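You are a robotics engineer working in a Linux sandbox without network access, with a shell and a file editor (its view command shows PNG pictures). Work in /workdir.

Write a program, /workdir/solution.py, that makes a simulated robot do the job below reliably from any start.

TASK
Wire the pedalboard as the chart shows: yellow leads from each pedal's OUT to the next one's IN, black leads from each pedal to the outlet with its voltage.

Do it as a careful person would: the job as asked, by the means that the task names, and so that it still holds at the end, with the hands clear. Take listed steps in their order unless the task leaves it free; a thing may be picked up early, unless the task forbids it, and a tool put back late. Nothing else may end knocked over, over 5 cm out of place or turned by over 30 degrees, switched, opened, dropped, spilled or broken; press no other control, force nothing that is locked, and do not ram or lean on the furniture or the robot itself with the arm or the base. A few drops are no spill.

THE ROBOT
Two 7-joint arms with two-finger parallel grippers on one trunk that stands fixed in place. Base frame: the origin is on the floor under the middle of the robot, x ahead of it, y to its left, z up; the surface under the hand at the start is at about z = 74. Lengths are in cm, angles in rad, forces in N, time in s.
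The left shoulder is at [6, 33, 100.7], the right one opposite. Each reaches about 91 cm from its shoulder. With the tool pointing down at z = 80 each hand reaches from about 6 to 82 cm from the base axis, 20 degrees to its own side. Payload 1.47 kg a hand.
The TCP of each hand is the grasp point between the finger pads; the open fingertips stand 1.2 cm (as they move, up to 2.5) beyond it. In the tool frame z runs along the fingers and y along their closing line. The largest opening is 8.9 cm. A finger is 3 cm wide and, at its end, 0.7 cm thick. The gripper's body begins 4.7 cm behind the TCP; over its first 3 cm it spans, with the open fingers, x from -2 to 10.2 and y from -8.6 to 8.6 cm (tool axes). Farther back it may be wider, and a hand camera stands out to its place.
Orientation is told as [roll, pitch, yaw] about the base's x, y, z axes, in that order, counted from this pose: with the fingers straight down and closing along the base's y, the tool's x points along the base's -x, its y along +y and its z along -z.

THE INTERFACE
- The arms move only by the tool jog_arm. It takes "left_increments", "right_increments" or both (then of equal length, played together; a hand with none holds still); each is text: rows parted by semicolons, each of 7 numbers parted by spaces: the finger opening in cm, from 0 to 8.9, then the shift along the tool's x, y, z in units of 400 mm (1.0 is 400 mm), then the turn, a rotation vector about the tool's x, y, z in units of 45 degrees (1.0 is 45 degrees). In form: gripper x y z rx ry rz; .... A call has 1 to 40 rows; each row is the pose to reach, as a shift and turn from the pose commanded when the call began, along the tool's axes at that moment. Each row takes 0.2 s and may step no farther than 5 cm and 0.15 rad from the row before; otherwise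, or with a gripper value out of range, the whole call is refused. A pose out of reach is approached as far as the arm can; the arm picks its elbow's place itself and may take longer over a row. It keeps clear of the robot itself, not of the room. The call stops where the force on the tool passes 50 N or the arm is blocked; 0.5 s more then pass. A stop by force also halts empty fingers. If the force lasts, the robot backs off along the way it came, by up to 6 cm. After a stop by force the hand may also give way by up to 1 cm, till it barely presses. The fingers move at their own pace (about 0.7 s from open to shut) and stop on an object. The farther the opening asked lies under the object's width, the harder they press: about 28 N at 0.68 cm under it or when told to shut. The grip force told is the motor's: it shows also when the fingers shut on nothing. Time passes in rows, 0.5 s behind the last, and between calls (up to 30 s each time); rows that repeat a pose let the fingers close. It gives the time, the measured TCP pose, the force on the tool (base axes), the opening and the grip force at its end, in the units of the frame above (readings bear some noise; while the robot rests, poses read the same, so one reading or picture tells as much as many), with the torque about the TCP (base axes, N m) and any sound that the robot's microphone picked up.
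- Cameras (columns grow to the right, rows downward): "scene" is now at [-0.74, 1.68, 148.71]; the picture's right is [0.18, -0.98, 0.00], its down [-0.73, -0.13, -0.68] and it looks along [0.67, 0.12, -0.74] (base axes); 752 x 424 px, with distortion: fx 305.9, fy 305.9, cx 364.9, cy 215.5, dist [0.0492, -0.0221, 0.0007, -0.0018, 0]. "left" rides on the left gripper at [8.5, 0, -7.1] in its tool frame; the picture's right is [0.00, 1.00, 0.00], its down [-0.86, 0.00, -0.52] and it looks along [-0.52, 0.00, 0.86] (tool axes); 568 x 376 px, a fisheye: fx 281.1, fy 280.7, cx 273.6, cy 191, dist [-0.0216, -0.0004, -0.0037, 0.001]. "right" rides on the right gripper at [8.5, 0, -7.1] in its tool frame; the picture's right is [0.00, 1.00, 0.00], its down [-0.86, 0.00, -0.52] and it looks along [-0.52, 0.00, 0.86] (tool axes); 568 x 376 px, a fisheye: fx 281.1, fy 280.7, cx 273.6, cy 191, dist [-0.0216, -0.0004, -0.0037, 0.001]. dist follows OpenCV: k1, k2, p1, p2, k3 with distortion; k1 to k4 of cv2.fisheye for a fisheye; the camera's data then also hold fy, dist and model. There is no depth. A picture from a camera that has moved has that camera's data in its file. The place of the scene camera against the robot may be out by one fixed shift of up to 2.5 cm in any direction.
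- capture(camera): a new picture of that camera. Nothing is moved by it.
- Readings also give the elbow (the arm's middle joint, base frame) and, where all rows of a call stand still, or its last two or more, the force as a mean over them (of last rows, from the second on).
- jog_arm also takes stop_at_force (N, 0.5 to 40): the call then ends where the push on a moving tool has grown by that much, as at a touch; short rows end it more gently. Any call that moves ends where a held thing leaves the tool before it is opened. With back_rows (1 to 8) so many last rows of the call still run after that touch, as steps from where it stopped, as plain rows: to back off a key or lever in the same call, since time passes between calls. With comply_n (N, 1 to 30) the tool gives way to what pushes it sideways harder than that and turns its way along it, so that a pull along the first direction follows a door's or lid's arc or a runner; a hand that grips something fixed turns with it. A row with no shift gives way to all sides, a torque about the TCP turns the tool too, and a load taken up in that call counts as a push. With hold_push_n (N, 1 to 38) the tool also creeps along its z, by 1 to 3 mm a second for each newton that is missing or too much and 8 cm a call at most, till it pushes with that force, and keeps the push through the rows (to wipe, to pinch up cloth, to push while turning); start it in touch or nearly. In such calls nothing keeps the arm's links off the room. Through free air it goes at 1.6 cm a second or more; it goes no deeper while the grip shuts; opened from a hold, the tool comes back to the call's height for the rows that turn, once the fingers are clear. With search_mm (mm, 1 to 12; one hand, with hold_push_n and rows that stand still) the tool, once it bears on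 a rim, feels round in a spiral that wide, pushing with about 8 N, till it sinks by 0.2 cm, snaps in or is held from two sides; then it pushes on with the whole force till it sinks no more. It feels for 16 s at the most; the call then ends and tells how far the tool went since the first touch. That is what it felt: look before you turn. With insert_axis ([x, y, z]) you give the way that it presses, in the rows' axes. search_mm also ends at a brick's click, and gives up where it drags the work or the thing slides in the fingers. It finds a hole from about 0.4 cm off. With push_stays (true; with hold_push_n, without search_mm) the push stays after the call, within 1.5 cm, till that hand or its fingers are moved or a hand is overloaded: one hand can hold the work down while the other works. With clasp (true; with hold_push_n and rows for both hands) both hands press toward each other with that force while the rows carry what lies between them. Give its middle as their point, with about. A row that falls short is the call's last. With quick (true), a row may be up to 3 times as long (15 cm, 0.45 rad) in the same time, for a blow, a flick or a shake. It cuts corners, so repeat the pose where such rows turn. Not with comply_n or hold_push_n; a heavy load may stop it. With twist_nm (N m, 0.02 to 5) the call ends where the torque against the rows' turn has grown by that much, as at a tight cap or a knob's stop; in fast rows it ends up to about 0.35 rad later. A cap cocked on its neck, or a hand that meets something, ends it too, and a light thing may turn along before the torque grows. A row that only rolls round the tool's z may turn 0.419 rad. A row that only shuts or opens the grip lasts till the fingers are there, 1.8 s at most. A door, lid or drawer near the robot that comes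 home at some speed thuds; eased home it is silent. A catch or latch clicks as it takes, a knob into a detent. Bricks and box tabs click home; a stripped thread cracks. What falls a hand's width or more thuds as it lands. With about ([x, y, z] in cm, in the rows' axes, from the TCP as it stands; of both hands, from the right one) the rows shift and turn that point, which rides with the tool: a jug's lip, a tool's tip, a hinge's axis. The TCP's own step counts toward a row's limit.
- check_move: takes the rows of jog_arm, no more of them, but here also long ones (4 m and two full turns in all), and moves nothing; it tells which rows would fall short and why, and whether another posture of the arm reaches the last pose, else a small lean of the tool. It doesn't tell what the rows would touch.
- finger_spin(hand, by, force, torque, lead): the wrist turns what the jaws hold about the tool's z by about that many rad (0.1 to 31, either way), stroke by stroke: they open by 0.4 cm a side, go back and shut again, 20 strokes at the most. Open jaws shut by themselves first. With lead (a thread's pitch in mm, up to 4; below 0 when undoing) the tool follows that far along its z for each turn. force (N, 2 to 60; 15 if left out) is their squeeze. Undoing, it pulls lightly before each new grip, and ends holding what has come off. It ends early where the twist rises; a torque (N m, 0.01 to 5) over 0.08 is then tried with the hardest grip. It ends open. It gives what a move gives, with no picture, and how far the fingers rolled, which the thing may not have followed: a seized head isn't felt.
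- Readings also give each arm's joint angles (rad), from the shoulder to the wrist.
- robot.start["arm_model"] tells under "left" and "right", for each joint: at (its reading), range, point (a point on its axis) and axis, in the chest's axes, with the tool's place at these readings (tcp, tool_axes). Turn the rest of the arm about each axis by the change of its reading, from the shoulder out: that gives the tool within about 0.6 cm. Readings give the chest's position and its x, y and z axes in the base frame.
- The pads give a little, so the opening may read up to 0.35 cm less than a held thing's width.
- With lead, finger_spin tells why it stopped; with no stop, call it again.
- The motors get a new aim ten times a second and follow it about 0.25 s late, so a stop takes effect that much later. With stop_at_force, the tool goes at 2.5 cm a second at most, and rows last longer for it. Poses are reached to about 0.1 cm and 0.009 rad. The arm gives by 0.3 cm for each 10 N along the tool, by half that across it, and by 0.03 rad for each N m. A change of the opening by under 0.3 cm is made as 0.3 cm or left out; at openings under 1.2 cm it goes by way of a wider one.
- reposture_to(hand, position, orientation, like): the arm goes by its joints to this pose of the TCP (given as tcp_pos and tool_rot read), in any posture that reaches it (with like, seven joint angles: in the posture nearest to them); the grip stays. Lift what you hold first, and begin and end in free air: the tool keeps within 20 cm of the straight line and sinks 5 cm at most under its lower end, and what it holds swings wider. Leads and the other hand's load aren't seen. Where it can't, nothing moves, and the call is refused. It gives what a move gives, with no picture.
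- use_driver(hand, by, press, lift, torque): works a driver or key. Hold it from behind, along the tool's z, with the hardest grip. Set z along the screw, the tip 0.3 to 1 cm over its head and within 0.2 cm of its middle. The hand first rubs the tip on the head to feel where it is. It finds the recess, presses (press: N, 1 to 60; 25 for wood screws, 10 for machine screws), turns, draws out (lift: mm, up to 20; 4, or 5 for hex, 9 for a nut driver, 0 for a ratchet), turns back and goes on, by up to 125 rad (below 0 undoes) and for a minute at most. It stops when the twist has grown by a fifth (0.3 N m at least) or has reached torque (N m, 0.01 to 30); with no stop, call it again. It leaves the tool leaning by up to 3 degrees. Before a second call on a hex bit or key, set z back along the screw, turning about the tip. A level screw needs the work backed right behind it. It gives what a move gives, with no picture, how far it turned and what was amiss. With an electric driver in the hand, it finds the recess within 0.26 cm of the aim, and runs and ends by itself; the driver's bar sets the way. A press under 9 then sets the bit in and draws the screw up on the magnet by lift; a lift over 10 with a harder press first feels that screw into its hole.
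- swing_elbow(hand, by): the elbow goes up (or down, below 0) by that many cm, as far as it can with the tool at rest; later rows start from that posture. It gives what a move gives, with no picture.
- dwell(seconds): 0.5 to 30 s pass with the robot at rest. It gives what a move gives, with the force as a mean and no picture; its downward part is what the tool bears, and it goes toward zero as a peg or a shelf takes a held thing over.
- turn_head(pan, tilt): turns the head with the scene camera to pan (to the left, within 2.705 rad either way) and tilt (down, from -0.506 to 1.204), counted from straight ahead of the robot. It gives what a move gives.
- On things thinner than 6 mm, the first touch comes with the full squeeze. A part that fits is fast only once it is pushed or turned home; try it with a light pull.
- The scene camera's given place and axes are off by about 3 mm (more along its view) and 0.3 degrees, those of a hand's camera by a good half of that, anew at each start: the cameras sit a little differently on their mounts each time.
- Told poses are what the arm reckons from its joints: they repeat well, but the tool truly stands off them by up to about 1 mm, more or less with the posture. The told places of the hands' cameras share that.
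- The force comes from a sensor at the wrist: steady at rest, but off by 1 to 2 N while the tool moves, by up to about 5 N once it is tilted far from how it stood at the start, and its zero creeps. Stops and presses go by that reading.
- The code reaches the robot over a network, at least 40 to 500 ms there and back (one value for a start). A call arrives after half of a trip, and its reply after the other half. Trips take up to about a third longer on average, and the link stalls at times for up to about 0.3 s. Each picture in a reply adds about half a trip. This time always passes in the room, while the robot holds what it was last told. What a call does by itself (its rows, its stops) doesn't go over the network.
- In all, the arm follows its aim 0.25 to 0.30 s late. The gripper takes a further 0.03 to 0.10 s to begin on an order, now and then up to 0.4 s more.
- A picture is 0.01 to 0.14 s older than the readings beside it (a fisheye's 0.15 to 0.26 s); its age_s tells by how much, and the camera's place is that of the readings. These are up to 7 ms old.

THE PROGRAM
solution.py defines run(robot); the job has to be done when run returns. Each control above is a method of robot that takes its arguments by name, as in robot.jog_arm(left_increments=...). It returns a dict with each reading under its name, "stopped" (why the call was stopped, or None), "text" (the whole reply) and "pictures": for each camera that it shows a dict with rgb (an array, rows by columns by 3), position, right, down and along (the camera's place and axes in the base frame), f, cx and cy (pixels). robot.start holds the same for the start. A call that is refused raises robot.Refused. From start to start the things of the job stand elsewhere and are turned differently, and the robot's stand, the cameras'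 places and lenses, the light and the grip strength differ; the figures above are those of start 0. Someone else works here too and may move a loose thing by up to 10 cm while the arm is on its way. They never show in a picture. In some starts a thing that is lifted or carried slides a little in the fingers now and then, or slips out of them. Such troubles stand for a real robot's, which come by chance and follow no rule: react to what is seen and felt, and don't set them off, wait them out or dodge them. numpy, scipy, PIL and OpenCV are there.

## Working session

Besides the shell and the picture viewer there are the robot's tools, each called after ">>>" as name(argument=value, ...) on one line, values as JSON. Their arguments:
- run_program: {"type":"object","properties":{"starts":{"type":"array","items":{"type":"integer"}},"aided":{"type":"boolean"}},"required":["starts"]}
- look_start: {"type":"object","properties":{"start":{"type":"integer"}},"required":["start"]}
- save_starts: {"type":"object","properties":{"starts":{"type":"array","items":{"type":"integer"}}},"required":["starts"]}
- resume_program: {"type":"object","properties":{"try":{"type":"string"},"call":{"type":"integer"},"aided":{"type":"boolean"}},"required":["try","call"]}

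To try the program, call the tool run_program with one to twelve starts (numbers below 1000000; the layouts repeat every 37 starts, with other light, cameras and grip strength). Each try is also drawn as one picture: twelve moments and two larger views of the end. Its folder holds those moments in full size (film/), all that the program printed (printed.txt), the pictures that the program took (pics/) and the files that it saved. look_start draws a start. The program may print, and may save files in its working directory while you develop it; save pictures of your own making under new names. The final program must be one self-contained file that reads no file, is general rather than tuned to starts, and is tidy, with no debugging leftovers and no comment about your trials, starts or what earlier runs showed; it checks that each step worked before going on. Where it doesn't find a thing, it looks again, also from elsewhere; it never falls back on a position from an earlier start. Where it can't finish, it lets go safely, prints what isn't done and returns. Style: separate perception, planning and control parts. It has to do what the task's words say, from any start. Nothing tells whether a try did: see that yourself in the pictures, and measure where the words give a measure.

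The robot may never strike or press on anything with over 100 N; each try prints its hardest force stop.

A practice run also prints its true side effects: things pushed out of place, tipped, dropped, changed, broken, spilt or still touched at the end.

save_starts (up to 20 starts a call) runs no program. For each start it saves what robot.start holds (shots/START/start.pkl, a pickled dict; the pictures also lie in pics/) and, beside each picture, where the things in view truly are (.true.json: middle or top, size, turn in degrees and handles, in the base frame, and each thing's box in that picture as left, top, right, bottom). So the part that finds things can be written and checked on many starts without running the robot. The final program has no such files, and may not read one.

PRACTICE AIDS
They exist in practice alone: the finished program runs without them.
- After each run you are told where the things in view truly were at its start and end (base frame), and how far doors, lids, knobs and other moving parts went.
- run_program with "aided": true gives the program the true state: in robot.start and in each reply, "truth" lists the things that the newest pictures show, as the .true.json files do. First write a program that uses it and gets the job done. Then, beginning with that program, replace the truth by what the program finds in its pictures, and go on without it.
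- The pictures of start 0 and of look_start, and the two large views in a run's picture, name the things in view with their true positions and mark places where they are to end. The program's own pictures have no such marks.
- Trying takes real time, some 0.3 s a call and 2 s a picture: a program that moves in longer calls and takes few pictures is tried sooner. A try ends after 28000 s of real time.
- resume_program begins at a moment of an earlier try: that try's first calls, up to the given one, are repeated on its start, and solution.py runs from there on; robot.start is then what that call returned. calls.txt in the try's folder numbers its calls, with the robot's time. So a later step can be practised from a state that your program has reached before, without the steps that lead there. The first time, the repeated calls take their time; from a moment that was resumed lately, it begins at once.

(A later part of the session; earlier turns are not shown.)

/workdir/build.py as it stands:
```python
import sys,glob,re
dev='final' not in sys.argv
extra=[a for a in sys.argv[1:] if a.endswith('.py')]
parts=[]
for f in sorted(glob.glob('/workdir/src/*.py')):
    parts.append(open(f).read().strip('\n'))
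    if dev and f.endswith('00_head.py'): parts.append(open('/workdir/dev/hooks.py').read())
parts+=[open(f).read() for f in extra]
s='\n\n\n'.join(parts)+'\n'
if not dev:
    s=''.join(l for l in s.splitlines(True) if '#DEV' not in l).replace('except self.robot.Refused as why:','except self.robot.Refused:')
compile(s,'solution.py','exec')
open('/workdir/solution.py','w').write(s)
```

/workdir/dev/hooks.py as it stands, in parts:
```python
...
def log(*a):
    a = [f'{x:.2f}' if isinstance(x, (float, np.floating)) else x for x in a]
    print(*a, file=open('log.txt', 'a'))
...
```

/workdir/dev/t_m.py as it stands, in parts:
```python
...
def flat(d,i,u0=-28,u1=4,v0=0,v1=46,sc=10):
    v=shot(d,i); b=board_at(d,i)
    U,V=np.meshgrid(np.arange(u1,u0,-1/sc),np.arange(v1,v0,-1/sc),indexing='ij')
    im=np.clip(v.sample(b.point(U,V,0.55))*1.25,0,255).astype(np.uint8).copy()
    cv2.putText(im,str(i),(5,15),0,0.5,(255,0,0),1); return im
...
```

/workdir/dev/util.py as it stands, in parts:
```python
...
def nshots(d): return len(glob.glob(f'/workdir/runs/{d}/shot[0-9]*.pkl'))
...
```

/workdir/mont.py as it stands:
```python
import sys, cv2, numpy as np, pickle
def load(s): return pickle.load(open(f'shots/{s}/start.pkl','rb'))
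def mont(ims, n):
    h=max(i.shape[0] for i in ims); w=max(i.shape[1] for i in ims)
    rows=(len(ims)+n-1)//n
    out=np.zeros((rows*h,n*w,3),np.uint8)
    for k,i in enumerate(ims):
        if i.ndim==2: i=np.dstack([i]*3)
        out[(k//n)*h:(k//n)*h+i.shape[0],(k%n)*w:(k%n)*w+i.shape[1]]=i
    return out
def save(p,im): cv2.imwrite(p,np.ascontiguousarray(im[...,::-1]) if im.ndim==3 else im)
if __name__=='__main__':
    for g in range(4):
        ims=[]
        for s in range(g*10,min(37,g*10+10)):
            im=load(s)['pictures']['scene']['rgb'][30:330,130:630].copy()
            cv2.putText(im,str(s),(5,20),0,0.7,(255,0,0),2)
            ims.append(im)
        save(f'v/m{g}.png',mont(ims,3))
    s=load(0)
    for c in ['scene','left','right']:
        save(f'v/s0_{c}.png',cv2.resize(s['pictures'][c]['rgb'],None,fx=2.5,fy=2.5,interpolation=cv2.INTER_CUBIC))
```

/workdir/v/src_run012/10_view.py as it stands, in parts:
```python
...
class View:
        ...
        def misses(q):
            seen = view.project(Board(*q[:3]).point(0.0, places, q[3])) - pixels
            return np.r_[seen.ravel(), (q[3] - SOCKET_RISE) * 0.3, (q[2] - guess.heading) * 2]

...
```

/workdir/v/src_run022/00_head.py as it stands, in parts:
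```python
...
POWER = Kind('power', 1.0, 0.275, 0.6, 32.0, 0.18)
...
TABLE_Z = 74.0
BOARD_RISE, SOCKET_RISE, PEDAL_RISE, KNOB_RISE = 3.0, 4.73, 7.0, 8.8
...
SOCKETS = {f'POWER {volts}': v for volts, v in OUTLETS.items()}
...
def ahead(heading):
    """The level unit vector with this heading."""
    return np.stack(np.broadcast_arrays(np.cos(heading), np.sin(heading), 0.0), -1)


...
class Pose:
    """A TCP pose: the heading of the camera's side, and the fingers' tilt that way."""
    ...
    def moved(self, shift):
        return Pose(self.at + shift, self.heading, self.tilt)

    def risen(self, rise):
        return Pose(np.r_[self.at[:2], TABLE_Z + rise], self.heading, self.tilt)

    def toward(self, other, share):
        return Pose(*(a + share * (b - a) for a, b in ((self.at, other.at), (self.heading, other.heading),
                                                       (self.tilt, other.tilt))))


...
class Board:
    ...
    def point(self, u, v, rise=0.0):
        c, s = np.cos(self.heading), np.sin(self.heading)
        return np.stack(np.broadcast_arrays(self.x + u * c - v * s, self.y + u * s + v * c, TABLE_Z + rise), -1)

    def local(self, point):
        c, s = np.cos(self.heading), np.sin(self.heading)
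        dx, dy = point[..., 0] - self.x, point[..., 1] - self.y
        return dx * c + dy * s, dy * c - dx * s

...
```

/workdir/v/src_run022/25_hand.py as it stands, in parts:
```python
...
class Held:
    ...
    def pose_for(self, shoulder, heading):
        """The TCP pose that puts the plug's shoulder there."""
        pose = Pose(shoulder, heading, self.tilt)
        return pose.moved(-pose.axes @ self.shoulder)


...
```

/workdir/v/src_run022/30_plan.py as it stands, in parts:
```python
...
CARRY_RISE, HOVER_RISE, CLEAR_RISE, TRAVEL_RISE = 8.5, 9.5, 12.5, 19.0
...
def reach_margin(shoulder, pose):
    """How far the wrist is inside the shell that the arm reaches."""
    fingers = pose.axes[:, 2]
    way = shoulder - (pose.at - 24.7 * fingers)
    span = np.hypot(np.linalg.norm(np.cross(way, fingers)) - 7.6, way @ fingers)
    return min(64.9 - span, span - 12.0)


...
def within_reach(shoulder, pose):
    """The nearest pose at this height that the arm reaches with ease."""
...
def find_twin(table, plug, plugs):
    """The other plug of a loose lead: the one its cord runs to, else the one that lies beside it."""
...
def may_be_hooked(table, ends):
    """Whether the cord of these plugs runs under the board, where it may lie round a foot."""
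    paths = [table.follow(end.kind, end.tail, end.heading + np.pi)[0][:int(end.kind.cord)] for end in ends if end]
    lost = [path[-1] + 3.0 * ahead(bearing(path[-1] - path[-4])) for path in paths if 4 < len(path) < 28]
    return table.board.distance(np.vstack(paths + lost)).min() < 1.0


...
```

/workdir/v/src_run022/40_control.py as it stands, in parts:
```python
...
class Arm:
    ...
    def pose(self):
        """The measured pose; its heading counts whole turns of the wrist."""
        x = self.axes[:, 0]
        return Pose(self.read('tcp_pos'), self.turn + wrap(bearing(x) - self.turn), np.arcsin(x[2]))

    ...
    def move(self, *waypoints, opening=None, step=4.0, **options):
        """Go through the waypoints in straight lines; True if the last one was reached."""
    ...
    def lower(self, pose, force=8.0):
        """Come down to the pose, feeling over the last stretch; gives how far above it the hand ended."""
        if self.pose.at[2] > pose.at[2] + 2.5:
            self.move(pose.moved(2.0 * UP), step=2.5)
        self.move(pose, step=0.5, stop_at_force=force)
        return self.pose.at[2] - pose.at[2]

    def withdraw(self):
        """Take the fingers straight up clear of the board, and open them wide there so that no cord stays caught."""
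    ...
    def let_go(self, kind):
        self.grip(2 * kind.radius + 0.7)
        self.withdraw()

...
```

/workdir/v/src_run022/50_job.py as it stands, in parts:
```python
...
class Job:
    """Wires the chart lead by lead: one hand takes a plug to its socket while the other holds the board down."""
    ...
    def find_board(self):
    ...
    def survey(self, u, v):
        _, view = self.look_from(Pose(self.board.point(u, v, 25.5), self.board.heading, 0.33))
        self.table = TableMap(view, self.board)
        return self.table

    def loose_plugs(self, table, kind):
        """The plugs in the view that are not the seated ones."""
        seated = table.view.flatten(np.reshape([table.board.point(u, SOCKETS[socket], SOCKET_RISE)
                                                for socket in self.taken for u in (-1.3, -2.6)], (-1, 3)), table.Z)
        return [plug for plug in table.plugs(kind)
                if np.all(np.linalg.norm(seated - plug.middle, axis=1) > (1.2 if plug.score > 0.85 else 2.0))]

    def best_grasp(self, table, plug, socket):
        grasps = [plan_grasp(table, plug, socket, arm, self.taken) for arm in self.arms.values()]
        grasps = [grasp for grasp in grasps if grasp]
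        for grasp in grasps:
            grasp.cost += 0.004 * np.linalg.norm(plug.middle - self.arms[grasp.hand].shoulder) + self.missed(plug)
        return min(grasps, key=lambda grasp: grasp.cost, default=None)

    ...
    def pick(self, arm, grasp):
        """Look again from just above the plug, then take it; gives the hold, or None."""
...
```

```bash
cd /workdir && cat dev/e13.py && cat dev/hooks.py && grep -E "PLUG|HAUL|LIFT|OVER|LAY|TRUTH" runs/023_start*/log.txt | cut -c1-260
```

```text
def run(robot):
    J=Job(robot); J.find_board(); b=J.board
    def tell(tag,arm):
        r=robot.capture(camera='scene'); _CALLS[0]+=1
        p=dict(r['pictures']['scene']); cv2.imwrite(f'scene_{tag}.png',np.asarray(p['rgb'])[...,::-1])
        pl=[(np.array(b.local(np.array(t['centre'])))-np.array(b.local(arm.pose.at))).round(1).tolist()+[round(t['centre'][2]-TABLE_Z,1)] for t in r.get('truth',[]) if t['name']=='power plug']
        log('TRUTH',tag,'tcp',np.array(b.local(arm.pose.at)),arm.pose.at[2]-TABLE_Z,pl)
    for side in (1,-1):
        table=J.survey(-16,29*side); plugs=[p for p in J.loose_plugs(table,POWER) if p.score>0.65]
        sock='FUZZ 9V' if side>0 else 'REVERB 24V'
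        opts=[(0.1*abs(b.local(p.middle)[1])+g.cost,p,g) for p in plugs for g in [J.best_grasp(table,p,sock)] if g]
        _,plug,g=min(opts,key=lambda o:o[0]); arm=J.arms[g.hand]; twin=find_twin(table,plug,plugs)
        J.misses.append(plug)
        log('PLUG',np.array(b.local(plug.middle)),plug.heading,twin and np.sign((twin.middle - plug.middle) @ ahead(plug.heading + np.pi / 2)),may_be_hooked(table,(plug,twin)))
        held=J.pick(arm,g)
        if not held: arm.withdraw(); continue
        start=arm.pose; u,v=b.local(start.at); goal=SOCKETS[sock]
        up=start.risen(10.0); out=up.moved(-max(u+16,0)*ahead(b.heading))
        for swing in np.arange(0,1.2,0.1):
            far=Pose(b.point(0,v)+35*ahead(b.heading+np.pi+side*swing),b.heading,start.tilt).risen(15)
            if reach_margin(arm.shoulder,far)>4 and np.hypot(*far.at[:2])>28: break
        log('HAUL',swing,far.at,arm.move(up,out,far,step=0.5,stop_at_force=8.0)); tell(f'{side}far',arm); arm.look()
        high=within_reach(arm.shoulder,Pose(b.point(-20,v,40),b.heading,0.6))
        log('LIFT',arm.move(high,step=0.5,stop_at_force=8.0)); tell(f'{side}high',arm)
        over=within_reach(arm.shoulder,Pose(b.point(-13,goal-20*side,40),b.heading,0.6))
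        log('OVER',arm.move(over,over,over,step=1.5)); tell(f'{side}over',arm); arm.look()
        before=held.pose_for(b.point(-3.6,goal,CARRY_RISE),b.heading)
        touch=Pose(b.point(-13,goal-19*side,31),b.heading,0.6)
        log('LAY',arm.move(touch,held.pose_for(b.point(-10,goal,CARRY_RISE+2),b.heading),before,step=1.0)); tell(f'{side}laid',arm)
        arm.lower(held.pose_for(b.point(-5,goal,0.7),b.heading),5.0); arm.let_go(POWER)
        J.survey(-20,goal-8*side)
import pickle, time, os
np.set_printoptions(precision=2, suppress=True, linewidth=220)
_N = [0]; _T0 = time.time(); _CALLS=[0]; _CAP=4500
def log(*a):
    a = [f'{x:.2f}' if isinstance(x, (float, np.floating)) else x for x in a]
    print(*a, file=open('log.txt', 'a'))
def keep(arm, picture):
    _CALLS[0]+=1
    p = dict(picture); p['cam'] = arm.hand
    p['state'] = {k: v for k, v in arm.reading.items() if k not in ('pictures', 'arm_model')}
    pickle.dump(p, open(f'shot{_N[0]:03d}.pkl', 'wb')); log(f'  [shot {_N[0]} call {_CALLS[0]}]'); _N[0] += 1
def told(arm, what, n, goal, options):
    _CALLS[0]+=1
    if time.time()-_T0>_CAP: raise SystemError('dev cap')
    r = arm.reading; p = arm.pose
    extra = [l[:110] for l in r['text'].splitlines() if 'heard' in l or 'went since' in l]
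    log(f'  {_CALLS[0]} {arm.hand[0]} {what}{n} t{r["t"]:.0f} r{time.time()-_T0:.0f}', p.at, 'err', p.at - goal.at, f'h{p.heading:.2f}/{goal.heading:.2f} tilt{p.tilt:.3f}',
        'F', arm.read('force').round(1), 'gap', arm.gap, 'q', arm.read('joint angles').round(1), ','.join(options), (r['stopped'] or '')[:90], *extra)
def log_state(J):
    st = dict(call=_CALLS[0], board=(J.board.x, J.board.y, J.board.heading), taken=sorted(J.taken), snapped=sorted(J.snapped), parked=sorted(J.parked),
              by={CHART.index(l): [(p.kind.name, p.shoulder.round(2).tolist(), round(float(p.heading), 3)) for p in b] for l, b in J.bystanders.items()},
              misses=[(p.kind.name, p.shoulder.round(2).tolist(), round(float(p.heading), 3)) for p in J.misses],
              arms={h: (float(a.turn), float(a.opening), [round(float(x), 3) for x in a.sightings], [round(float(x), 3) for x in a.setbacks]) for h, a in J.arms.items()})
    st['board'] = tuple(map(float, st['board']))
    print(repr(st), file=open('states.txt', 'a'))
def restore(robot, st):
    J = Job(robot); _CALLS[0] = st['call']
    J.board = Board(*st['board']); J.taken = set(st['taken']); J.snapped = set(st['snapped']); J.parked = set(st['parked'])
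    mk = lambda k, s, h: Plug(PATCH if k == 'patch' else POWER, np.array(s), h, 1.0)
    for i, b in st.get('by', {}).items(): J.bystanders[CHART[i]] = [mk(*p) for p in b]
    J.misses = [mk(*p) for p in st.get('misses', [])]
    for h, (turn, opening, sightings, setbacks) in st['arms'].items():
        a = J.arms[h]; a.turn, a.opening, a.sightings, a.setbacks = turn, opening, sightings, setbacks
    return J
runs/023_start1/log.txt:PLUG [-11.42  23.09] -2.53 1.00 True
runs/023_start1/log.txt:HOVER (array([0.28, 0.03, 0.  ]), np.float64(-0.01), np.float32(0.89)) (np.float64(0.04201680672268908), 2.4, 0.1)
runs/023_start1/log.txt:HAUL 0.00 [27.7  28.03 89.  ] True
runs/023_start1/log.txt:TRUTH 1far tcp [-35.06  23.77] 14.89 [[14.1, 11.0, 0.6], [12.9, 14.8, 0.6], [10.3, 2.1, 0.6], [1.3, 0.0, 12.9]]
runs/023_start1/log.txt:LIFT True
runs/023_start1/log.txt:TRUTH 1high tcp [-20.01  23.75] 40.07 [[-1.0, 11.0, 0.6], [-2.2, 14.8, 0.6], [-3.6, 0.2, 4.6], [2.0, 0.0, 38.9]]
runs/023_start1/log.txt:OVER True
runs/023_start1/log.txt:TRUTH 1over tcp [-13.03   2.35] 39.96 [[-7.9, 32.4, 0.6], [-9.1, 36.2, 0.6], [-2.7, 0.4, 4.4], [2.1, 0.1, 38.8]]
runs/023_start1/log.txt:LAY True
runs/023_start1/log.txt:TRUTH 1laid tcp [-6.  22.4] 10.65 [[-15.0, 12.4, 0.6], [-16.2, 16.2, 0.6], [3.0, -26.6, 1.1], [1.3, 0.0, 8.6]]
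runs/023_start1/log.txt:PLUG [-23.67 -34.85] -2.89 1.00 False
runs/023_start1/log.txt:HOVER (array([-0.  , -0.11,  0.  ]), np.float64(-0.02), np.float32(0.9)) (np.float64(0.0), 2.4, 0.1)
runs/023_start1/log.txt:HAUL 0.00 [ 26.22 -30.44  89.  ] True
runs/023_start1/log.txt:TRUTH -1far tcp [-35.07 -34.71] 14.96 [[14.1, 69.5, 0.6], [12.9, 73.3, 0.6], [30.5, 28.5, 0.6], [27.7, 58.4, 0.8]]
runs/023_start1/log.txt:LIFT True
runs/023_start1/log.txt:TRUTH -1high tcp [-20.07 -34.61] 40.08 [[-0.9, 69.4, 0.6], [-2.1, 73.2, 0.6], [15.5, 28.4, 0.6], [12.7, 58.2, 0.8]]
runs/023_start1/log.txt:OVER True
runs/023_start1/log.txt:TRUTH -1over tcp [-13.08  -2.39] 39.96 [[-7.9, 37.2, 0.6], [-9.1, 41.0, 0.6], [8.5, -3.8, 0.6], [5.7, 26.0, 0.8]]
runs/023_start1/log.txt:LAY True
runs/023_start1/log.txt:TRUTH -1laid tcp [ -5.92 -22.49] 10.58 [[-15.1, 57.3, 0.6], [-16.3, 61.1, 0.6], [1.4, 16.3, 0.6], [-1.5, 46.1, 0.8]]
runs/023_start24/log.txt:PLUG [-8.84 38.3 ] -3.11 -1.00 False
runs/023_start24/log.txt:HOVER (array([-0.25, -0.04,  0.  ]), np.float64(0.03), np.float32(0.96)) (np.float64(0.0), 2.4, 0.1)
runs/023_start24/log.txt:HAUL 0.00 [15.56 51.4  89.  ] True
runs/023_start24/log.txt:TRUTH 1far tcp [-34.93  38.38] 14.95 [[0.9, -0.1, 12.8], [-0.9, 2.4, -19.5], [30.1, -16.2, 0.6], [29.3, -12.3, 0.6]]
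runs/023_start24/log.txt:LIFT True
runs/023_start24/log.txt:TRUTH 1high tcp [-19.94  38.42] 40.05 [[1.8, 0.0, 38.7], [0.2, 1.0, 4.4], [15.1, -16.2, 0.6], [14.3, -12.3, 0.6]]
runs/023_start24/log.txt:OVER True
runs/023_start24/log.txt:TRUTH 1over tcp [-13.02   2.33] 40.00 [[1.8, -0.0, 38.6], [-1.8, 1.4, 4.3], [8.2, 19.8, 0.6], [7.4, 23.8, 0.6]]
runs/023_start24/log.txt:LAY True
runs/023_start24/log.txt:TRUTH 1laid tcp [-5.73 22.39] 10.66 [[0.9, -0.0, 8.6], [-8.7, -20.5, 1.4], [0.9, -0.2, 0.6], [0.1, 3.7, 0.6]]
runs/023_start24/log.txt:PLUG [ -5.66 -28.07] -2.81 1.00 True
runs/023_start24/log.txt:HOVER (array([-0.16,  0.03,  0.  ]), np.float64(0.01), np.float32(0.93)) (np.float64(0.0), 2.4, 0.1)
runs/023_start24/log.txt:HAUL 0.80 [26.38 10.57 89.  ] True
runs/023_start24/log.txt:TRUTH -1far tcp [-24.36  -2.64] 15.01 [[16.5, 26.4, 0.6], [8.2, 7.6, 0.9], [19.6, 24.7, 0.6], [18.7, 28.7, 0.6]]
runs/023_start24/log.txt:LIFT True
runs/023_start24/log.txt:TRUTH -1high tcp [-20.02 -27.62] 40.14 [[12.2, 51.4, 0.6], [3.9, 32.6, 0.9], [15.3, 49.7, 0.6], [14.4, 53.7, 0.6]]
runs/023_start24/log.txt:OVER True
runs/023_start24/log.txt:TRUTH -1over tcp [-12.94  -2.41] 40.09 [[5.1, 26.2, 0.6], [-3.2, 7.3, 0.9], [8.2, 24.5, 0.6], [7.3, 28.5, 0.6]]
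runs/023_start24/log.txt:LAY True
runs/023_start24/log.txt:TRUTH -1laid tcp [ -5.98 -22.2 ] 10.62 [[-1.9, 46.0, 0.6], [-10.2, 27.1, 0.9], [1.2, 44.3, 0.6], [0.4, 48.3, 0.6]]
runs/023_start26/log.txt:PLUG [-8.31 26.4 ] 2.86 -1.00 True
runs/023_start26/log.txt:HOVER (array([-0.26, -0.28,  0.  ]), np.float64(0.01), np.float32(0.95)) (np.float64(0.0), 2.4, 0.1)
runs/023_start26/log.txt:HAUL 0.50 [23.72 22.16 89.  ] True
runs/023_start26/log.txt:TRUTH 1far tcp [-30.7   9. ] 15.02 [[13.4, 26.6, 0.6], [13.4, 30.6, 0.6], [1.0, 0.0, 13.0], [22.8, 9.9, 0.6]]
runs/023_start26/log.txt:LIFT True
runs/023_start26/log.txt:TRUTH 1high tcp [-19.99  25.84] 40.03 [[2.7, 9.8, 0.6], [2.7, 13.8, 0.6], [1.9, -0.0, 38.7], [2.6, -2.4, 4.2]]
runs/023_start26/log.txt:OVER True
runs/023_start26/log.txt:TRUTH 1over tcp [-13.06   2.4 ] 40.06 [[-4.2, 33.2, 0.6], [-4.3, 37.2, 0.6], [1.9, -0.1, 38.7], [2.6, -2.1, 4.2]]
runs/023_start26/log.txt:LAY True
runs/023_start26/log.txt:TRUTH 1laid tcp [-5.93 22.19] 10.65 [[-11.4, 13.4, 0.6], [-11.4, 17.4, 0.6], [0.9, -0.0, 8.5], [4.0, -26.1, 0.6]]
runs/023_start26/log.txt:PLUG [ -9.5  -21.62] 2.77 1.00 True
runs/023_start26/log.txt:HOVER (array([-0.18, -0.14,  0.  ]), np.float64(0.09), np.float32(0.84)) (np.float64(0.03361344537815126), 2.4, 0.1)
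runs/023_start26/log.txt:HAUL 0.70 [27.62 13.66 89.  ] True
runs/023_start26/log.txt:TRUTH -1far tcp [-26.73   0.57] 15.06 [[9.4, 35.0, 0.6], [9.4, 39.0, 0.6], [20.3, 21.8, 0.6], [24.9, -4.5, 0.6]]
runs/023_start26/log.txt:LIFT True
runs/023_start26/log.txt:TRUTH -1high tcp [-20.06 -21.94] 40.06 [[2.8, 57.5, 0.6], [2.7, 61.5, 0.6], [13.6, 44.3, 0.6], [18.2, 18.0, 0.6]]
runs/023_start26/log.txt:OVER True
runs/023_start26/log.txt:TRUTH -1over tcp [-13.    -2.35] 39.95 [[-4.3, 37.9, 0.6], [-4.3, 41.9, 0.6], [6.6, 24.7, 0.6], [11.1, -1.6, 0.6]]
runs/023_start26/log.txt:LAY True
runs/023_start26/log.txt:TRUTH -1laid tcp [ -5.87 -22.39] 10.57 [[-11.4, 58.0, 0.6], [-11.4, 62.0, 0.6], [-0.4, 44.9, 0.6], [4.1, 18.4, 0.6]]
runs/023_start7/log.txt:PLUG [-10.04  20.76] -2.98 -1.00 True
runs/023_start7/log.txt:HOVER (array([-0.17, -0.37,  0.  ]), np.float64(-0.01), np.float32(0.96)) (np.float64(0.0), 2.4, 0.1)
runs/023_start7/log.txt:HAUL 0.00 [37.74 36.97 89.  ] False
runs/023_start7/log.txt:TRUTH 1far tcp [-28.56  20.54] 13.45 [[7.6, 16.6, 0.6], [8.0, 20.6, 0.6], [0.6, -0.7, 11.4], [29.2, 2.6, 0.6]]
runs/023_start7/log.txt:LIFT True
runs/023_start7/log.txt:TRUTH 1high tcp [-20.06  20.64] 40.00 [[-0.9, 16.5, 0.6], [-0.5, 20.5, 0.6], [1.9, -0.0, 38.7], [2.1, 2.8, 4.4]]
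runs/023_start7/log.txt:OVER True
runs/023_start7/log.txt:TRUTH 1over tcp [-13.01   2.38] 39.95 [[-8.0, 34.8, 0.6], [-7.6, 38.7, 0.6], [1.8, 0.1, 38.7], [0.7, 3.8, 4.3]]
runs/023_start7/log.txt:LAY True
runs/023_start7/log.txt:TRUTH 1laid tcp [-5.83 22.34] 10.52 [[-15.1, 14.8, 0.6], [-14.8, 18.8, 0.6], [0.9, -0.0, 8.5], [-7.1, -15.9, 1.1]]
runs/023_start7/log.txt:PLUG [ -8.64 -24.16] 2.71 -1.00 True
runs/023_start7/log.txt:HOVER (array([-0.37, -0.04,  0.  ]), np.float64(0.04), np.float32(0.89)) (np.float64(0.0), 2.4, 0.1)
runs/023_start7/log.txt:HAUL 0.00 [34.02 -8.11 89.  ] True
runs/023_start7/log.txt:TRUTH -1far tcp [-35.09 -24.61] 15.05 [[14.1, 61.8, 0.6], [14.5, 65.7, 0.6], [30.5, 46.7, 0.6], [22.2, 32.3, 0.6]]
runs/023_start7/log.txt:LIFT True
runs/023_start7/log.txt:TRUTH -1high tcp [-20.04 -24.6 ] 40.03 [[-0.9, 61.8, 0.6], [-0.5, 65.7, 0.6], [15.5, 46.7, 0.6], [7.1, 32.3, 0.6]]
runs/023_start7/log.txt:OVER True
runs/023_start7/log.txt:TRUTH -1over tcp [-13.07  -2.34] 39.90 [[-7.9, 39.5, 0.6], [-7.5, 43.4, 0.6], [8.5, 24.4, 0.6], [0.2, 10.1, 0.6]]
runs/023_start7/log.txt:LAY True
runs/023_start7/log.txt:TRUTH -1laid tcp [ -6.06 -22.45] 10.54 [[-14.9, 59.6, 0.6], [-14.5, 63.6, 0.6], [1.5, 44.5, 0.6], [-6.8, 30.2, 0.6]]
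```

```bash
cd /workdir && cat dev/util.py dev/t_mm.py dev/t_s.py && ls runs/023_start1 | head -60
```

```text
import sys,pickle,glob,json,time,types
sys.path.insert(0,'/workdir')
from mont import mont,save
for f in sorted(glob.glob('/workdir/src/*.py')): exec(compile(open(f).read(),f,'exec'))
np.set_printoptions(precision=2,suppress=True,linewidth=200)
def mkview(p):
    st=p['state']; h=p['cam']
    return View(p,np.array(st[h+'_tcp_pos']),tool_axes(st[h+'_tool_rot']),st[h+'_finger_gap'])
def shots(d): return pickle.load(open(f'/workdir/runs/{d}/shots.pkl','rb'))
def truth(s):
    th={}
    for c in ['scene','left','right']:
        for t in json.load(open(f'/workdir/shots/{s%37}/pics/000_{c}.true.json'))['things']: th[(t['name'],tuple(t['centre']))]=t
    return list(th.values())
def show(m,layers=False):
    im=m.rgb.copy(); im[~m.seen]*=0.4
    if layers: im=np.dstack([np.maximum(m.yellow,m.metal),np.maximum(np.maximum(m.yellow,m.metal),0.15*m.top),np.maximum(m.black,m.metal)])*255
    return np.ascontiguousarray(im.astype(np.uint8))
def pt(m,p): return tuple(int(round(v)) for v in m.cells(np.asarray(p))[::-1])
def drawplug(im,m,p,col=(255,0,0)):
    s=ahead(p.heading+np.pi/2)*(p.kind.radius+0.3)
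    cv2.polylines(im,[np.array([pt(m,q) for q in (p.along(-2.6)+s,p.shoulder+s,p.along(p.kind.pin+0.5),p.shoulder-s,p.along(-2.6)-s)])],True,col,1)
def up(im): return np.ascontiguousarray(im[::-1,::-1])
def shot(d,i): return mkview(pickle.load(open(f'/workdir/runs/{d}/shot{i:03d}.pkl','rb')))
def nshots(d): return len(glob.glob(f'/workdir/runs/{d}/shot[0-9]*.pkl'))
def allshots(d): return [shot(d,i) for i in range(nshots(d))]
def tilt_of(v): return np.arcsin(v.axes[2,0])
from dev.t_m import *
# specs run:shot[:side]
ims=[]
for spec in sys.argv[1:]:
    if not spec[0].isdigit() or ':' in spec: d,spec=spec.split(':'); d=d if '_' in d else d.replace('s','_start')
    i=int(spec); v=shot(d,i); b=board_at(d,i); cv=b.local(v.position)[1]
    v0,v1=(-4,50) if cv>0 else (-50,4)
    ims.append(flat(d,i,u0=-32,u1=6,v0=v0,v1=v1,sc=6.4))
save('v/a.png',mont(ims,4))
from dev.util import *
d=sys.argv[1]; idx=[int(i) for i in sys.argv[2:]] or range(nshots(d))
save('v/a.png',mont([shot(d,i).rgb.astype(np.uint8) for i in idx],2))
calls.txt
film
film.png
log.txt
pics
printed.txt
scene_-1far.png
scene_-1high.png
scene_-1laid.png
scene_-1over.png
scene_1far.png
scene_1high.png
scene_1laid.png
scene_1over.png
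shot000.pkl
shot001.pkl
shot002.pkl
shot003.pkl
shot004.pkl
shot005.pkl
shot006.pkl
shot007.pkl
shot008.pkl
shot009.pkl
shot010.pkl
shot011.pkl
shot012.pkl
shot013.pkl
solution.py
```

```bash
cd /workdir && cat dev/t_m.py; for s in 1 7 24 26; do echo start $s; grep -E "shot|LAY|PLUG|OVER" runs/023_start$s/log.txt | tr '\n' ' ' | sed 's/call [0-9]*//g' | cut -c1-400; echo; done
```

```text
from dev.util import *
import re
def board_at(d,i):
    b=None
    for l in open(f'/workdir/runs/{d}/log.txt'):
        m=re.match(r'\s*\[shot (\d+)',l)
        if m and int(m[1])>i: break
        if l.startswith('BOARD ['): x,y,h=map(float,l[7:l.index("]")].split()); b=Board(x,y,h/100)
    return b
def flat(d,i,u0=-28,u1=4,v0=0,v1=46,sc=10):
    v=shot(d,i); b=board_at(d,i)
    U,V=np.meshgrid(np.arange(u1,u0,-1/sc),np.arange(v1,v0,-1/sc),indexing='ij')
    im=np.clip(v.sample(b.point(U,V,0.55))*1.25,0,255).astype(np.uint8).copy()
    cv2.putText(im,str(i),(5,15),0,0.5,(255,0,0),1); return im
if __name__=='__main__':
    d=sys.argv[1]; v0,v1=map(float,sys.argv[2].split(',')); idx=[int(i) for i in sys.argv[3:]]
    save('v/a.png',mont([flat(d,i,v0=v0,v1=v1) for i in idx],3))
start 1
  [shot 0 ]   [shot 1 ]   [shot 2 ] PLUG [-11.42  23.09] -2.53 1.00 True   [shot 3 ] HOVER (array([0.28, 0.03, 0.  ]), np.float64(-0.01), np.float32(0.89)) (np.float64(0.04201680672268908), 2.4, 0.1)   [shot 4 ]   [shot 5 ] OVER True   [shot 6 ] LAY True   [shot 7 ]   [shot 8 ] PLUG [-23.67 -34.85] -2.89 1.00 False   [shot 9 ] HOVER (array([-0.  , -0.11,  0.  ]), np.float64(-0.02), np.float32(0.9)

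start 7
  [shot 0 ]   [shot 1 ]   [shot 2 ] PLUG [-10.04  20.76] -2.98 -1.00 True   [shot 3 ] HOVER (array([-0.17, -0.37,  0.  ]), np.float64(-0.01), np.float32(0.96)) (np.float64(0.0), 2.4, 0.1)   [shot 4 ]   [shot 5 ] OVER True   [shot 6 ] LAY True   [shot 7 ]   [shot 8 ] PLUG [ -8.64 -24.16] 2.71 -1.00 True   [shot 9 ] HOVER (array([-0.37, -0.04,  0.  ]), np.float64(0.04), np.float32(0.89)) (np.float64

start 24
  [shot 0 ]   [shot 1 ]   [shot 2 ] PLUG [-8.84 38.3 ] -3.11 -1.00 False   [shot 3 ] HOVER (array([-0.25, -0.04,  0.  ]), np.float64(0.03), np.float32(0.96)) (np.float64(0.0), 2.4, 0.1)   [shot 4 ]   [shot 5 ] OVER True   [shot 6 ] LAY True   [shot 7 ]   [shot 8 ] PLUG [ -5.66 -28.07] -2.81 1.00 True   [shot 9 ] HOVER (array([-0.16,  0.03,  0.  ]), np.float64(0.01), np.float32(0.93)) (np.float64(0

start 26
  [shot 0 ]   [shot 1 ]   [shot 2 ] PLUG [-8.31 26.4 ] 2.86 -1.00 True   [shot 3 ] HOVER (array([-0.26, -0.28,  0.  ]), np.float64(0.01), np.float32(0.95)) (np.float64(0.0), 2.4, 0.1)   [shot 4 ]   [shot 5 ] OVER True   [shot 6 ] LAY True   [shot 7 ]   [shot 8 ] PLUG [ -9.5  -21.62] 2.77 1.00 True   [shot 9 ] HOVER (array([-0.18, -0.14,  0.  ]), np.float64(0.09), np.float32(0.84)) (np.float64(0.03
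```

```bash
cd /workdir && cat > dev/t_q.py <<'E'
from dev.t_m import *
ims=[]
for s in (1,7,24,26):
    d=f'023_start{s}'
    for i in (7,13):
        try: ims.append(flat(d,i,u0=-32,u1=6,v0=-36,v1=36,sc=5.2))
        except Exception as e: print(d,i,e)
save('v/a.png',mont(ims,4))
E
python -m dev.t_q
```

```text
(no output)
```

View /workdir/v/a.png

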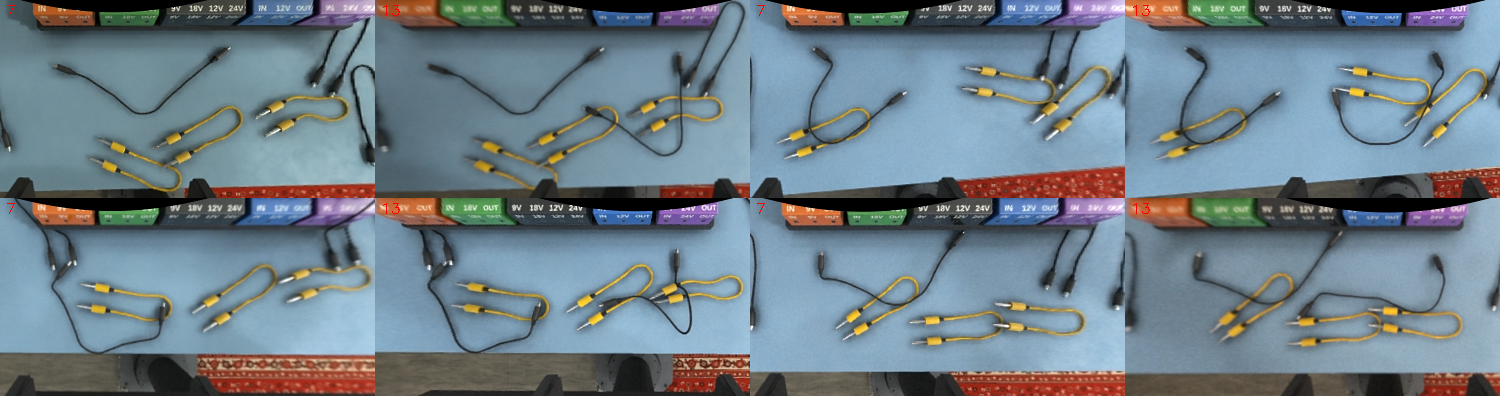

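```bash
cd /workdir && cat > dev/e14.py <<'E'
def run(robot):
    J=Job(robot); J.find_board(); b=J.board
    def tell(tag,arm):
        r=robot.capture(camera='scene'); _CALLS[0]+=1
        p=dict(r['pictures']['scene']); cv2.imwrite(f'scene_{tag}.png',np.asarray(p['rgb'])[...,::-1])
        pl=[np.array(b.local(np.array(t['centre']))).round(1).tolist()+[round(t['centre'][2]-TABLE_Z,1)] for t in r.get('truth',[]) if t['name']=='power plug']
        log('TRUTH',tag,'tcp',np.array(b.local(arm.pose.at)),arm.pose.at[2]-TABLE_Z,pl)
    side=1
    table=J.survey(-16,29*side); plugs=[p for p in J.loose_plugs(table,POWER) if p.score>0.65]
    sock='FUZZ 9V' if side>0 else 'REVERB 24V'
    opts=[(0.1*abs(b.local(p.middle)[1])+g.cost,p,g) for p in plugs for g in [J.best_grasp(table,p,sock)] if g]
    _,plug,g=min(opts,key=lambda o:o[0]); arm=J.arms[g.hand]; twin=find_twin(table,plug,plugs)
    J.misses.append(plug)
    log('PLUG',np.array(b.local(plug.middle)),plug.heading,twin and np.sign((twin.middle - plug.middle) @ ahead(plug.heading + np.pi / 2)),may_be_hooked(table,(plug,twin)))
    held=J.pick(arm,g)
    if not held: arm.withdraw(); return
    start=arm.pose; u,v=b.local(start.at); goal=SOCKETS[sock]
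    up=start.risen(10.0); out=up.moved(-max(u+16,0)*ahead(b.heading))
    for swing in np.arange(0,1.2,0.1):
        far=Pose(b.point(0,v)+35*ahead(b.heading+np.pi+side*swing),b.heading,start.tilt).risen(15)
        if reach_margin(arm.shoulder,far)>4 and np.hypot(*far.at[:2])>28: break
    log('HAUL',swing,far.at,arm.move(up,out,far,step=0.5,stop_at_force=8.0))
    high=within_reach(arm.shoulder,Pose(b.point(-20,v,40),b.heading,0.6))
    log('LIFT',arm.move(high,step=0.5,stop_at_force=8.0)); tell('high',arm)
    before=held.pose_for(b.point(-3.6,goal,CARRY_RISE),b.heading)
    for k,(u0,dv) in enumerate(((-19,28),(-19,23),(-21,17),(-17,32))):
        over=Pose(b.point(u0,goal-dv*side,40),b.heading,0.6)
        log('OVER',u0,goal-dv*side,arm.move(within_reach(arm.shoulder,over),step=2.0)); arm.move(arm.pose,arm.pose,arm.pose)
        span=np.linalg.norm((before.at-over.at)[:2])
        arc=[]
        for s in (0.25,0.5,0.75,0.9):
            R=38-5*s; rise=np.sqrt(R*R-(s*span)**2)
            arc.append(within_reach(arm.shoulder,over.toward(before,s).risen(rise)))
        log('LAY',arm.move(*arc,before,step=1.0)); 
        arm.move(held.pose_for(b.point(-1.6,goal,SOCKET_RISE),b.heading),step=1.0); tell(f'laid{k}',arm)
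        if k==3: break
        arm.move(before,step=1.0)
        arm.move(within_reach(arm.shoulder,Pose(b.point(-14,goal-12*side,40),b.heading,0.6)),step=2.0)
    arm.move(before,step=1.0)
    arm.lower(held.pose_for(b.point(-5,goal,0.7),b.heading),5.0); arm.let_go(POWER)
    J.survey(-20,goal-16*side)
E
python build.py dev/e14.py
```

```text
(no output)
```

>>> run_program(starts=[26,7,1,24], aided=true)

```text
start 26: the program ran to its end; ended at 145 s after 59 calls; force stops 0; side effects: none; picture: runs/024_start26/film.png
truly, at the start (base frame, cm): patch lead middle [41.3, 21.3, 74.3]; patch plug middle [34.8, 28.4, 74.7], turned 11.0 degrees; patch plug middle [38.3, 30.4, 74.7], turned -6.0 degrees; patch lead middle [35.7, 5.5, 74.3]; patch plug middle [32.9, 14.6, 74.7], turned -13.0 degrees; patch plug middle [36.8, 15.0, 74.7], turned -73.0 degrees; patch lead middle [36.7, -10.4, 74.3]; patch plug middle [35.8, -0.9, 74.8], turned -55.0 degrees; patch plug middle [39.7, -1.3, 74.7], turned -19.0 degrees; power lead middle [47.2, 50.6, 74.3]; power plug middle [37.3, 48.6, 74.6], turned 72.0 degrees; power plug middle [37.3, 52.6, 74.6], turned -26.0 degrees; power lead middle [56.2, 38.3, 74.3]; power plug middle [46.2, 39.2, 74.6], turned 56.0 degrees; power plug middle [47.3, 43.1, 74.6], turned -48.0 degrees; power lead middle [53.2, -14.7, 74.2]
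truly, at the end (base frame, cm): patch lead middle [42.4, 22.8, 74.3]; patch plug middle [34.7, 28.6, 74.7], turned -37.0 degrees; patch plug middle [37.9, 31.0, 74.7], turned -113.0 degrees; patch lead middle [35.7, 5.5, 74.3]; patch plug middle [32.9, 14.6, 74.7], turned -30.0 degrees; patch plug middle [36.8, 14.9, 74.7], turned -15.0 degrees; patch lead middle [36.7, -10.4, 74.3]; patch plug middle [35.8, -0.9, 74.8], turned -55.0 degrees; patch plug middle [39.7, -1.3, 74.7], turned -19.0 degrees; power lead middle [47.2, 50.6, 74.3]; power plug middle [37.3, 48.6, 74.6], turned 68.0 degrees; power plug middle [37.3, 52.6, 74.6], turned -39.0 degrees; power lead middle [39.5, 23.3, 75.8]; power plug middle [48.2, 35.4, 74.6], turned 78.0 degrees; power plug middle [40.9, 7.9, 75.1], turned -70.0 degrees; power lead middle [53.2, -14.7, 74.2]

start 7: the program ran to its end; ended at 163 s after 59 calls; force stops 0; side effects: none; picture: runs/024_start7/film.png
truly, at the start (base frame, cm): patch lead middle [54.1, 32.9, 74.3]; patch plug middle [49.8, 41.5, 74.7], turned -5.0 degrees; patch plug middle [53.7, 42.5, 74.7], turned -22.0 degrees; patch lead middle [58.3, -2.9, 74.3]; patch plug middle [58.7, 6.7, 74.7], turned -32.0 degrees; patch plug middle [62.6, 5.7, 74.7], turned -23.0 degrees; patch lead middle [57.2, -14.4, 74.3]; patch plug middle [50.2, -7.9, 74.7], turned 13.0 degrees; patch plug middle [53.5, -5.6, 74.7], turned 3.0 degrees; power lead middle [63.2, 52.6, 74.3]; power plug middle [53.1, 52.3, 74.6], turned 63.0 degrees; power plug middle [53.8, 56.2, 74.6], turned -36.0 degrees; power lead middle [72.1, 38.2, 74.3]; power plug middle [62.5, 34.8, 74.6], turned 81.0 degrees; power plug middle [62.0, 38.8, 74.6], turned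 -20.0 degrees; power lead middle [69.9, -12.1, 74.2]
truly, at the end (base frame, cm): patch lead middle [53.5, 33.4, 74.3]; patch plug middle [49.4, 41.6, 74.7], turned -156.0 degrees; patch plug middle [50.7, 42.5, 74.7], turned -81.0 degrees; patch lead middle [58.3, -2.9, 74.3]; patch plug middle [58.7, 6.7, 74.7], turned -32.0 degrees; patch plug middle [62.6, 5.7, 74.7], turned -23.0 degrees; patch lead middle [57.2, -14.4, 74.3]; patch plug middle [50.2, -7.9, 74.7], turned 13.0 degrees; patch plug middle [53.5, -5.6, 74.7], turned 3.0 degrees; power lead middle [63.2, 52.6, 74.3]; power plug middle [53.1, 52.3, 74.6], turned 59.0 degrees; power plug middle [53.8, 56.2, 74.6], turned -49.0 degrees; power lead middle [54.5, 34.7, 74.7]; power plug middle [66.9, 36.4, 74.6], turned -61.0 degrees; power plug middle [54.6, 22.3, 74.6], turned 57.0 degrees; power lead middle [69.9, -12.1, 74.2]

start 1: the program ran to its end; ended at 163 s after 59 calls; force stops 0; side effects: none; picture: runs/024_start1/film.png
truly, at the start (base frame, cm): patch lead middle [34.8, 10.6, 74.3]; patch plug middle [36.9, 19.9, 74.7], turned -42.0 degrees; patch plug middle [40.6, 18.2, 74.7], turned -38.0 degrees; patch lead middle [43.5, -1.7, 74.3]; patch plug middle [37.6, 5.9, 74.7], turned -34.0 degrees; patch plug middle [41.2, 7.6, 74.7], turned 10.0 degrees; patch lead middle [46.8, -21.5, 74.3]; patch plug middle [43.2, -13.6, 74.7], turned 17.0 degrees; patch plug middle [46.7, -11.8, 74.7], turned -147.0 degrees; power lead middle [51.0, 43.3, 74.3]; power plug middle [42.0, 38.7, 74.6], turned 88.0 degrees; power plug middle [40.9, 42.5, 74.6], turned -10.0 degrees; power lead middle [60.7, 30.4, 74.2]; power plug middle [53.3, 23.3, 74.6], turned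 115.0 degrees; power plug middle [51.3, 26.8, 74.6], turned -49.0 degrees; power lead middle [60.5, -27.5, 74.3]
truly, at the end (base frame, cm): patch lead middle [34.8, 10.6, 74.3]; patch plug middle [36.9, 19.9, 74.7], turned -47.0 degrees; patch plug middle [40.6, 18.2, 74.7], turned -94.0 degrees; patch lead middle [43.5, -1.6, 74.3]; patch plug middle [37.9, 6.1, 74.7], turned 14.0 degrees; patch plug middle [42.5, 8.1, 74.7], turned -122.0 degrees; patch lead middle [46.8, -21.5, 74.3]; patch plug middle [43.2, -13.6, 74.7], turned 17.0 degrees; patch plug middle [46.7, -11.8, 74.7], turned -147.0 degrees; power lead middle [51.0, 43.3, 74.3]; power plug middle [42.0, 38.7, 74.6], turned 86.0 degrees; power plug middle [40.9, 42.5, 74.6], turned -10.0 degrees; power lead middle [52.7, 13.3, 74.4]; power plug middle [45.4, -1.6, 75.0], turned -100.0 degrees; power plug middle [56.3, 29.3, 74.6], turned 146.0 degrees; power lead middle [60.5, -27.5, 74.3]

start 24: the program ran to its end; ended at 156 s after 59 calls; force stops 0; side effects: none; picture: runs/024_start24/film.png
truly, at the start (base frame, cm): patch lead middle [36.0, 21.6, 74.3]; patch plug middle [35.5, 31.2, 74.7], turned -28.0 degrees; patch plug middle [39.5, 30.5, 74.7], turned -46.0 degrees; patch lead middle [39.9, 0.7, 74.3]; patch plug middle [33.2, 7.5, 74.7], turned 10.0 degrees; patch plug middle [36.5, 9.7, 74.7], turned 2.0 degrees; patch lead middle [41.8, -16.9, 74.3]; patch plug middle [38.2, -8.7, 74.7], turned 6.0 degrees; patch plug middle [41.9, -7.2, 74.7], turned 6.0 degrees; power lead middle [51.5, 53.8, 74.3]; power plug middle [41.6, 51.4, 74.6], turned 74.0 degrees; power plug middle [41.5, 55.4, 74.6], turned -24.0 degrees; power lead middle [53.6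, 42.1, 74.2]; power plug middle [45.8, 35.4, 74.6], turned 97.0 degrees; power plug middle [45.0, 39.3, 74.6], turned -76.0 degrees; power lead middle [52.2, -13.4, 78.7]
truly, at the end (base frame, cm): patch lead middle [34.9, 21.4, 74.3]; patch plug middle [30.7, 30.5, 74.7], turned -1.0 degrees; patch plug middle [39.6, 30.7, 74.7], turned -164.0 degrees; patch lead middle [40.0, 0.7, 74.3]; patch plug middle [32.9, 7.3, 74.7], turned -3.0 degrees; patch plug middle [37.3, 10.0, 74.7], turned 10.0 degrees; patch lead middle [41.8, -16.9, 74.3]; patch plug middle [38.2, -8.7, 74.7], turned 6.0 degrees; patch plug middle [41.9, -7.2, 74.7], turned 6.0 degrees; power lead middle [35.7, 24.7, 74.5]; power plug middle [44.3, 36.6, 74.6], turned 81.0 degrees; power plug middle [35.6, 7.8, 74.6], turned 1.0 degrees; power lead middle [53.7, 42.1, 74.2]; power plug middle [45.9, 35.3, 74.6], turned -74.0 degrees; power plug middle [45.0, 39.3, 74.6], turned -68.0 degrees; power lead middle [52.2, -13.4, 78.7]
```

```bash
cd /workdir; for s in 1 7 24 26; do echo == $s; grep -E "PLUG|HAUL|LIFT|^OVER|TRUTH" runs/024_start$s/log.txt | cut -c1-170; done; cat > dev/t_q.py <<'E'
from dev.t_m import *
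ims=[]
for s in (1,7,24,26):
    d=f'024_start{s}'
    ims.append(flat(d,nshots(d)-1,u0=-32,u1=6,v0=-26,v1=40,sc=5.6))
save('v/a.png',mont(ims,4))
E
python -m dev.t_q
```

```text
== 1
PLUG [-11.36  23.31] -2.52 1.00 True
HAUL 0.00 [27.7  28.11 89.  ] True
LIFT True
TRUTH high tcp [-19.99  23.77] 40.02 [[-21.0, 34.8, 0.6], [-22.2, 38.6, 0.6], [-24.3, 24.0, 4.6], [-18.0, 23.8, 38.7]]
OVER -19 -5.60 True
TRUTH laid0 tcp [-3.89 22.31] 6.84 [[-21.0, 34.8, 0.6], [-22.2, 38.6, 0.6], [-20.5, -0.2, 0.8], [-2.7, 22.3, 4.8]]
OVER -19 -0.60 True
TRUTH laid1 tcp [-3.96 22.29] 6.81 [[-21.0, 34.8, 0.6], [-22.2, 38.6, 0.6], [-22.3, 7.4, 0.6], [-2.8, 22.3, 4.8]]
OVER -21 5.40 True
TRUTH laid2 tcp [-3.81 22.37] 6.78 [[-21.0, 34.8, 0.6], [-22.2, 38.6, 0.6], [-23.2, 9.5, 1.1], [-2.7, 22.4, 4.7]]
OVER -17 -9.60 True
TRUTH laid3 tcp [-3.91 22.39] 6.74 [[-21.0, 34.8, 0.6], [-22.2, 38.6, 0.6], [-16.6, -5.4, 1.0], [-2.8, 22.4, 4.7]]
== 7
PLUG [-10.06  20.71] -2.96 -1.00 True
HAUL 0.00 [37.75 37.05 89.  ] True
LIFT True
TRUTH high tcp [-20.01  20.67] 40.03 [[-21.0, 37.1, 0.6], [-20.6, 41.1, 0.6], [-18.1, 20.7, 38.8], [-18.7, 23.4, 4.4]]
OVER -19 -5.60 True
TRUTH laid0 tcp [-3.89 22.4 ] 6.81 [[-21.0, 37.1, 0.6], [-20.6, 41.1, 0.6], [-2.9, 22.4, 4.8], [-16.4, 7.8, 1.1]]
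OVER -19 -0.60 True
TRUTH laid1 tcp [-4.03 22.35] 6.77 [[-21.0, 37.1, 0.6], [-20.6, 41.1, 0.6], [-3.0, 22.4, 4.7], [-16.6, 9.9, 1.1]]
OVER -21 5.40 True
TRUTH laid2 tcp [-3.96 22.36] 6.82 [[-21.0, 37.1, 0.6], [-20.6, 41.1, 0.6], [-2.9, 22.4, 4.7], [-18.3, 19.4, 1.1]]
OVER -17 -9.60 True
TRUTH laid3 tcp [-4.   22.34] 6.83 [[-21.0, 37.1, 0.6], [-20.6, 41.1, 0.6], [-3.0, 22.4, 4.8], [-16.9, 6.9, 1.1]]
== 24
PLUG [-8.88 38.29] -3.11 -1.00 False
HAUL 0.00 [15.56 51.54 89.  ] True
LIFT True
TRUTH high tcp [-20.02  38.47] 39.95 [[-18.2, 38.5, 38.6], [-19.6, 37.8, 4.4], [-4.8, 22.1, 0.6], [-5.6, 26.1, 0.6]]
OVER -19 -5.60 True
TRUTH laid0 tcp [-3.83 22.42] 6.75 [[-2.8, 22.4, 4.7], [-18.6, -1.8, 0.6], [-4.8, 22.1, 0.6], [-5.6, 26.1, 0.6]]
OVER -19 -0.60 True
TRUTH laid1 tcp [-3.8  22.45] 6.88 [[-2.8, 22.4, 4.9], [-16.1, -3.0, 0.6], [-4.8, 22.1, 0.6], [-5.6, 26.1, 0.6]]
OVER -21 5.40 True
TRUTH laid2 tcp [-3.81 22.4 ] 6.78 [[-2.8, 22.4, 4.8], [-17.7, 7.6, 1.2], [-4.8, 22.1, 0.6], [-5.6, 26.1, 0.6]]
OVER -17 -9.60 True
TRUTH laid3 tcp [-3.89 22.35] 6.76 [[-2.9, 22.3, 4.8], [-15.3, -5.2, 0.6], [-4.8, 22.1, 0.6], [-5.6, 26.1, 0.6]]
== 26
PLUG [-8.27 26.35] 2.85 -1.00 True
HAUL 0.50 [23.72 22.11 89.  ] False
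LIFT True
TRUTH high tcp [-19.91  25.77] 39.95 [[-17.3, 35.6, 0.6], [-17.3, 39.6, 0.6], [-18.0, 25.8, 38.6], [-18.2, 23.5, 4.2]]
OVER -19 -5.60 True
TRUTH laid0 tcp [-3.88 22.2 ] 6.75 [[-17.3, 35.6, 0.6], [-17.3, 39.6, 0.6], [-2.9, 22.2, 4.7], [-15.0, -2.1, 1.1]]
OVER -19 -0.60 True
TRUTH laid1 tcp [-3.94 22.28] 6.80 [[-17.3, 35.6, 0.6], [-17.3, 39.6, 0.6], [-3.0, 22.2, 4.7], [-14.3, 1.1, 1.1]]
OVER -21 5.40 True
TRUTH laid2 tcp [-3.91 22.22] 6.82 [[-17.3, 35.6, 0.6], [-17.3, 39.6, 0.6], [-2.9, 22.2, 4.7], [-17.8, 6.7, 0.6]]
OVER -17 -9.60 True
TRUTH laid3 tcp [-3.99 22.32] 6.87 [[-17.3, 35.6, 0.6], [-17.3, 39.6, 0.6], [-3.0, 22.3, 4.8], [-13.7, -4.2, 1.1]]
```

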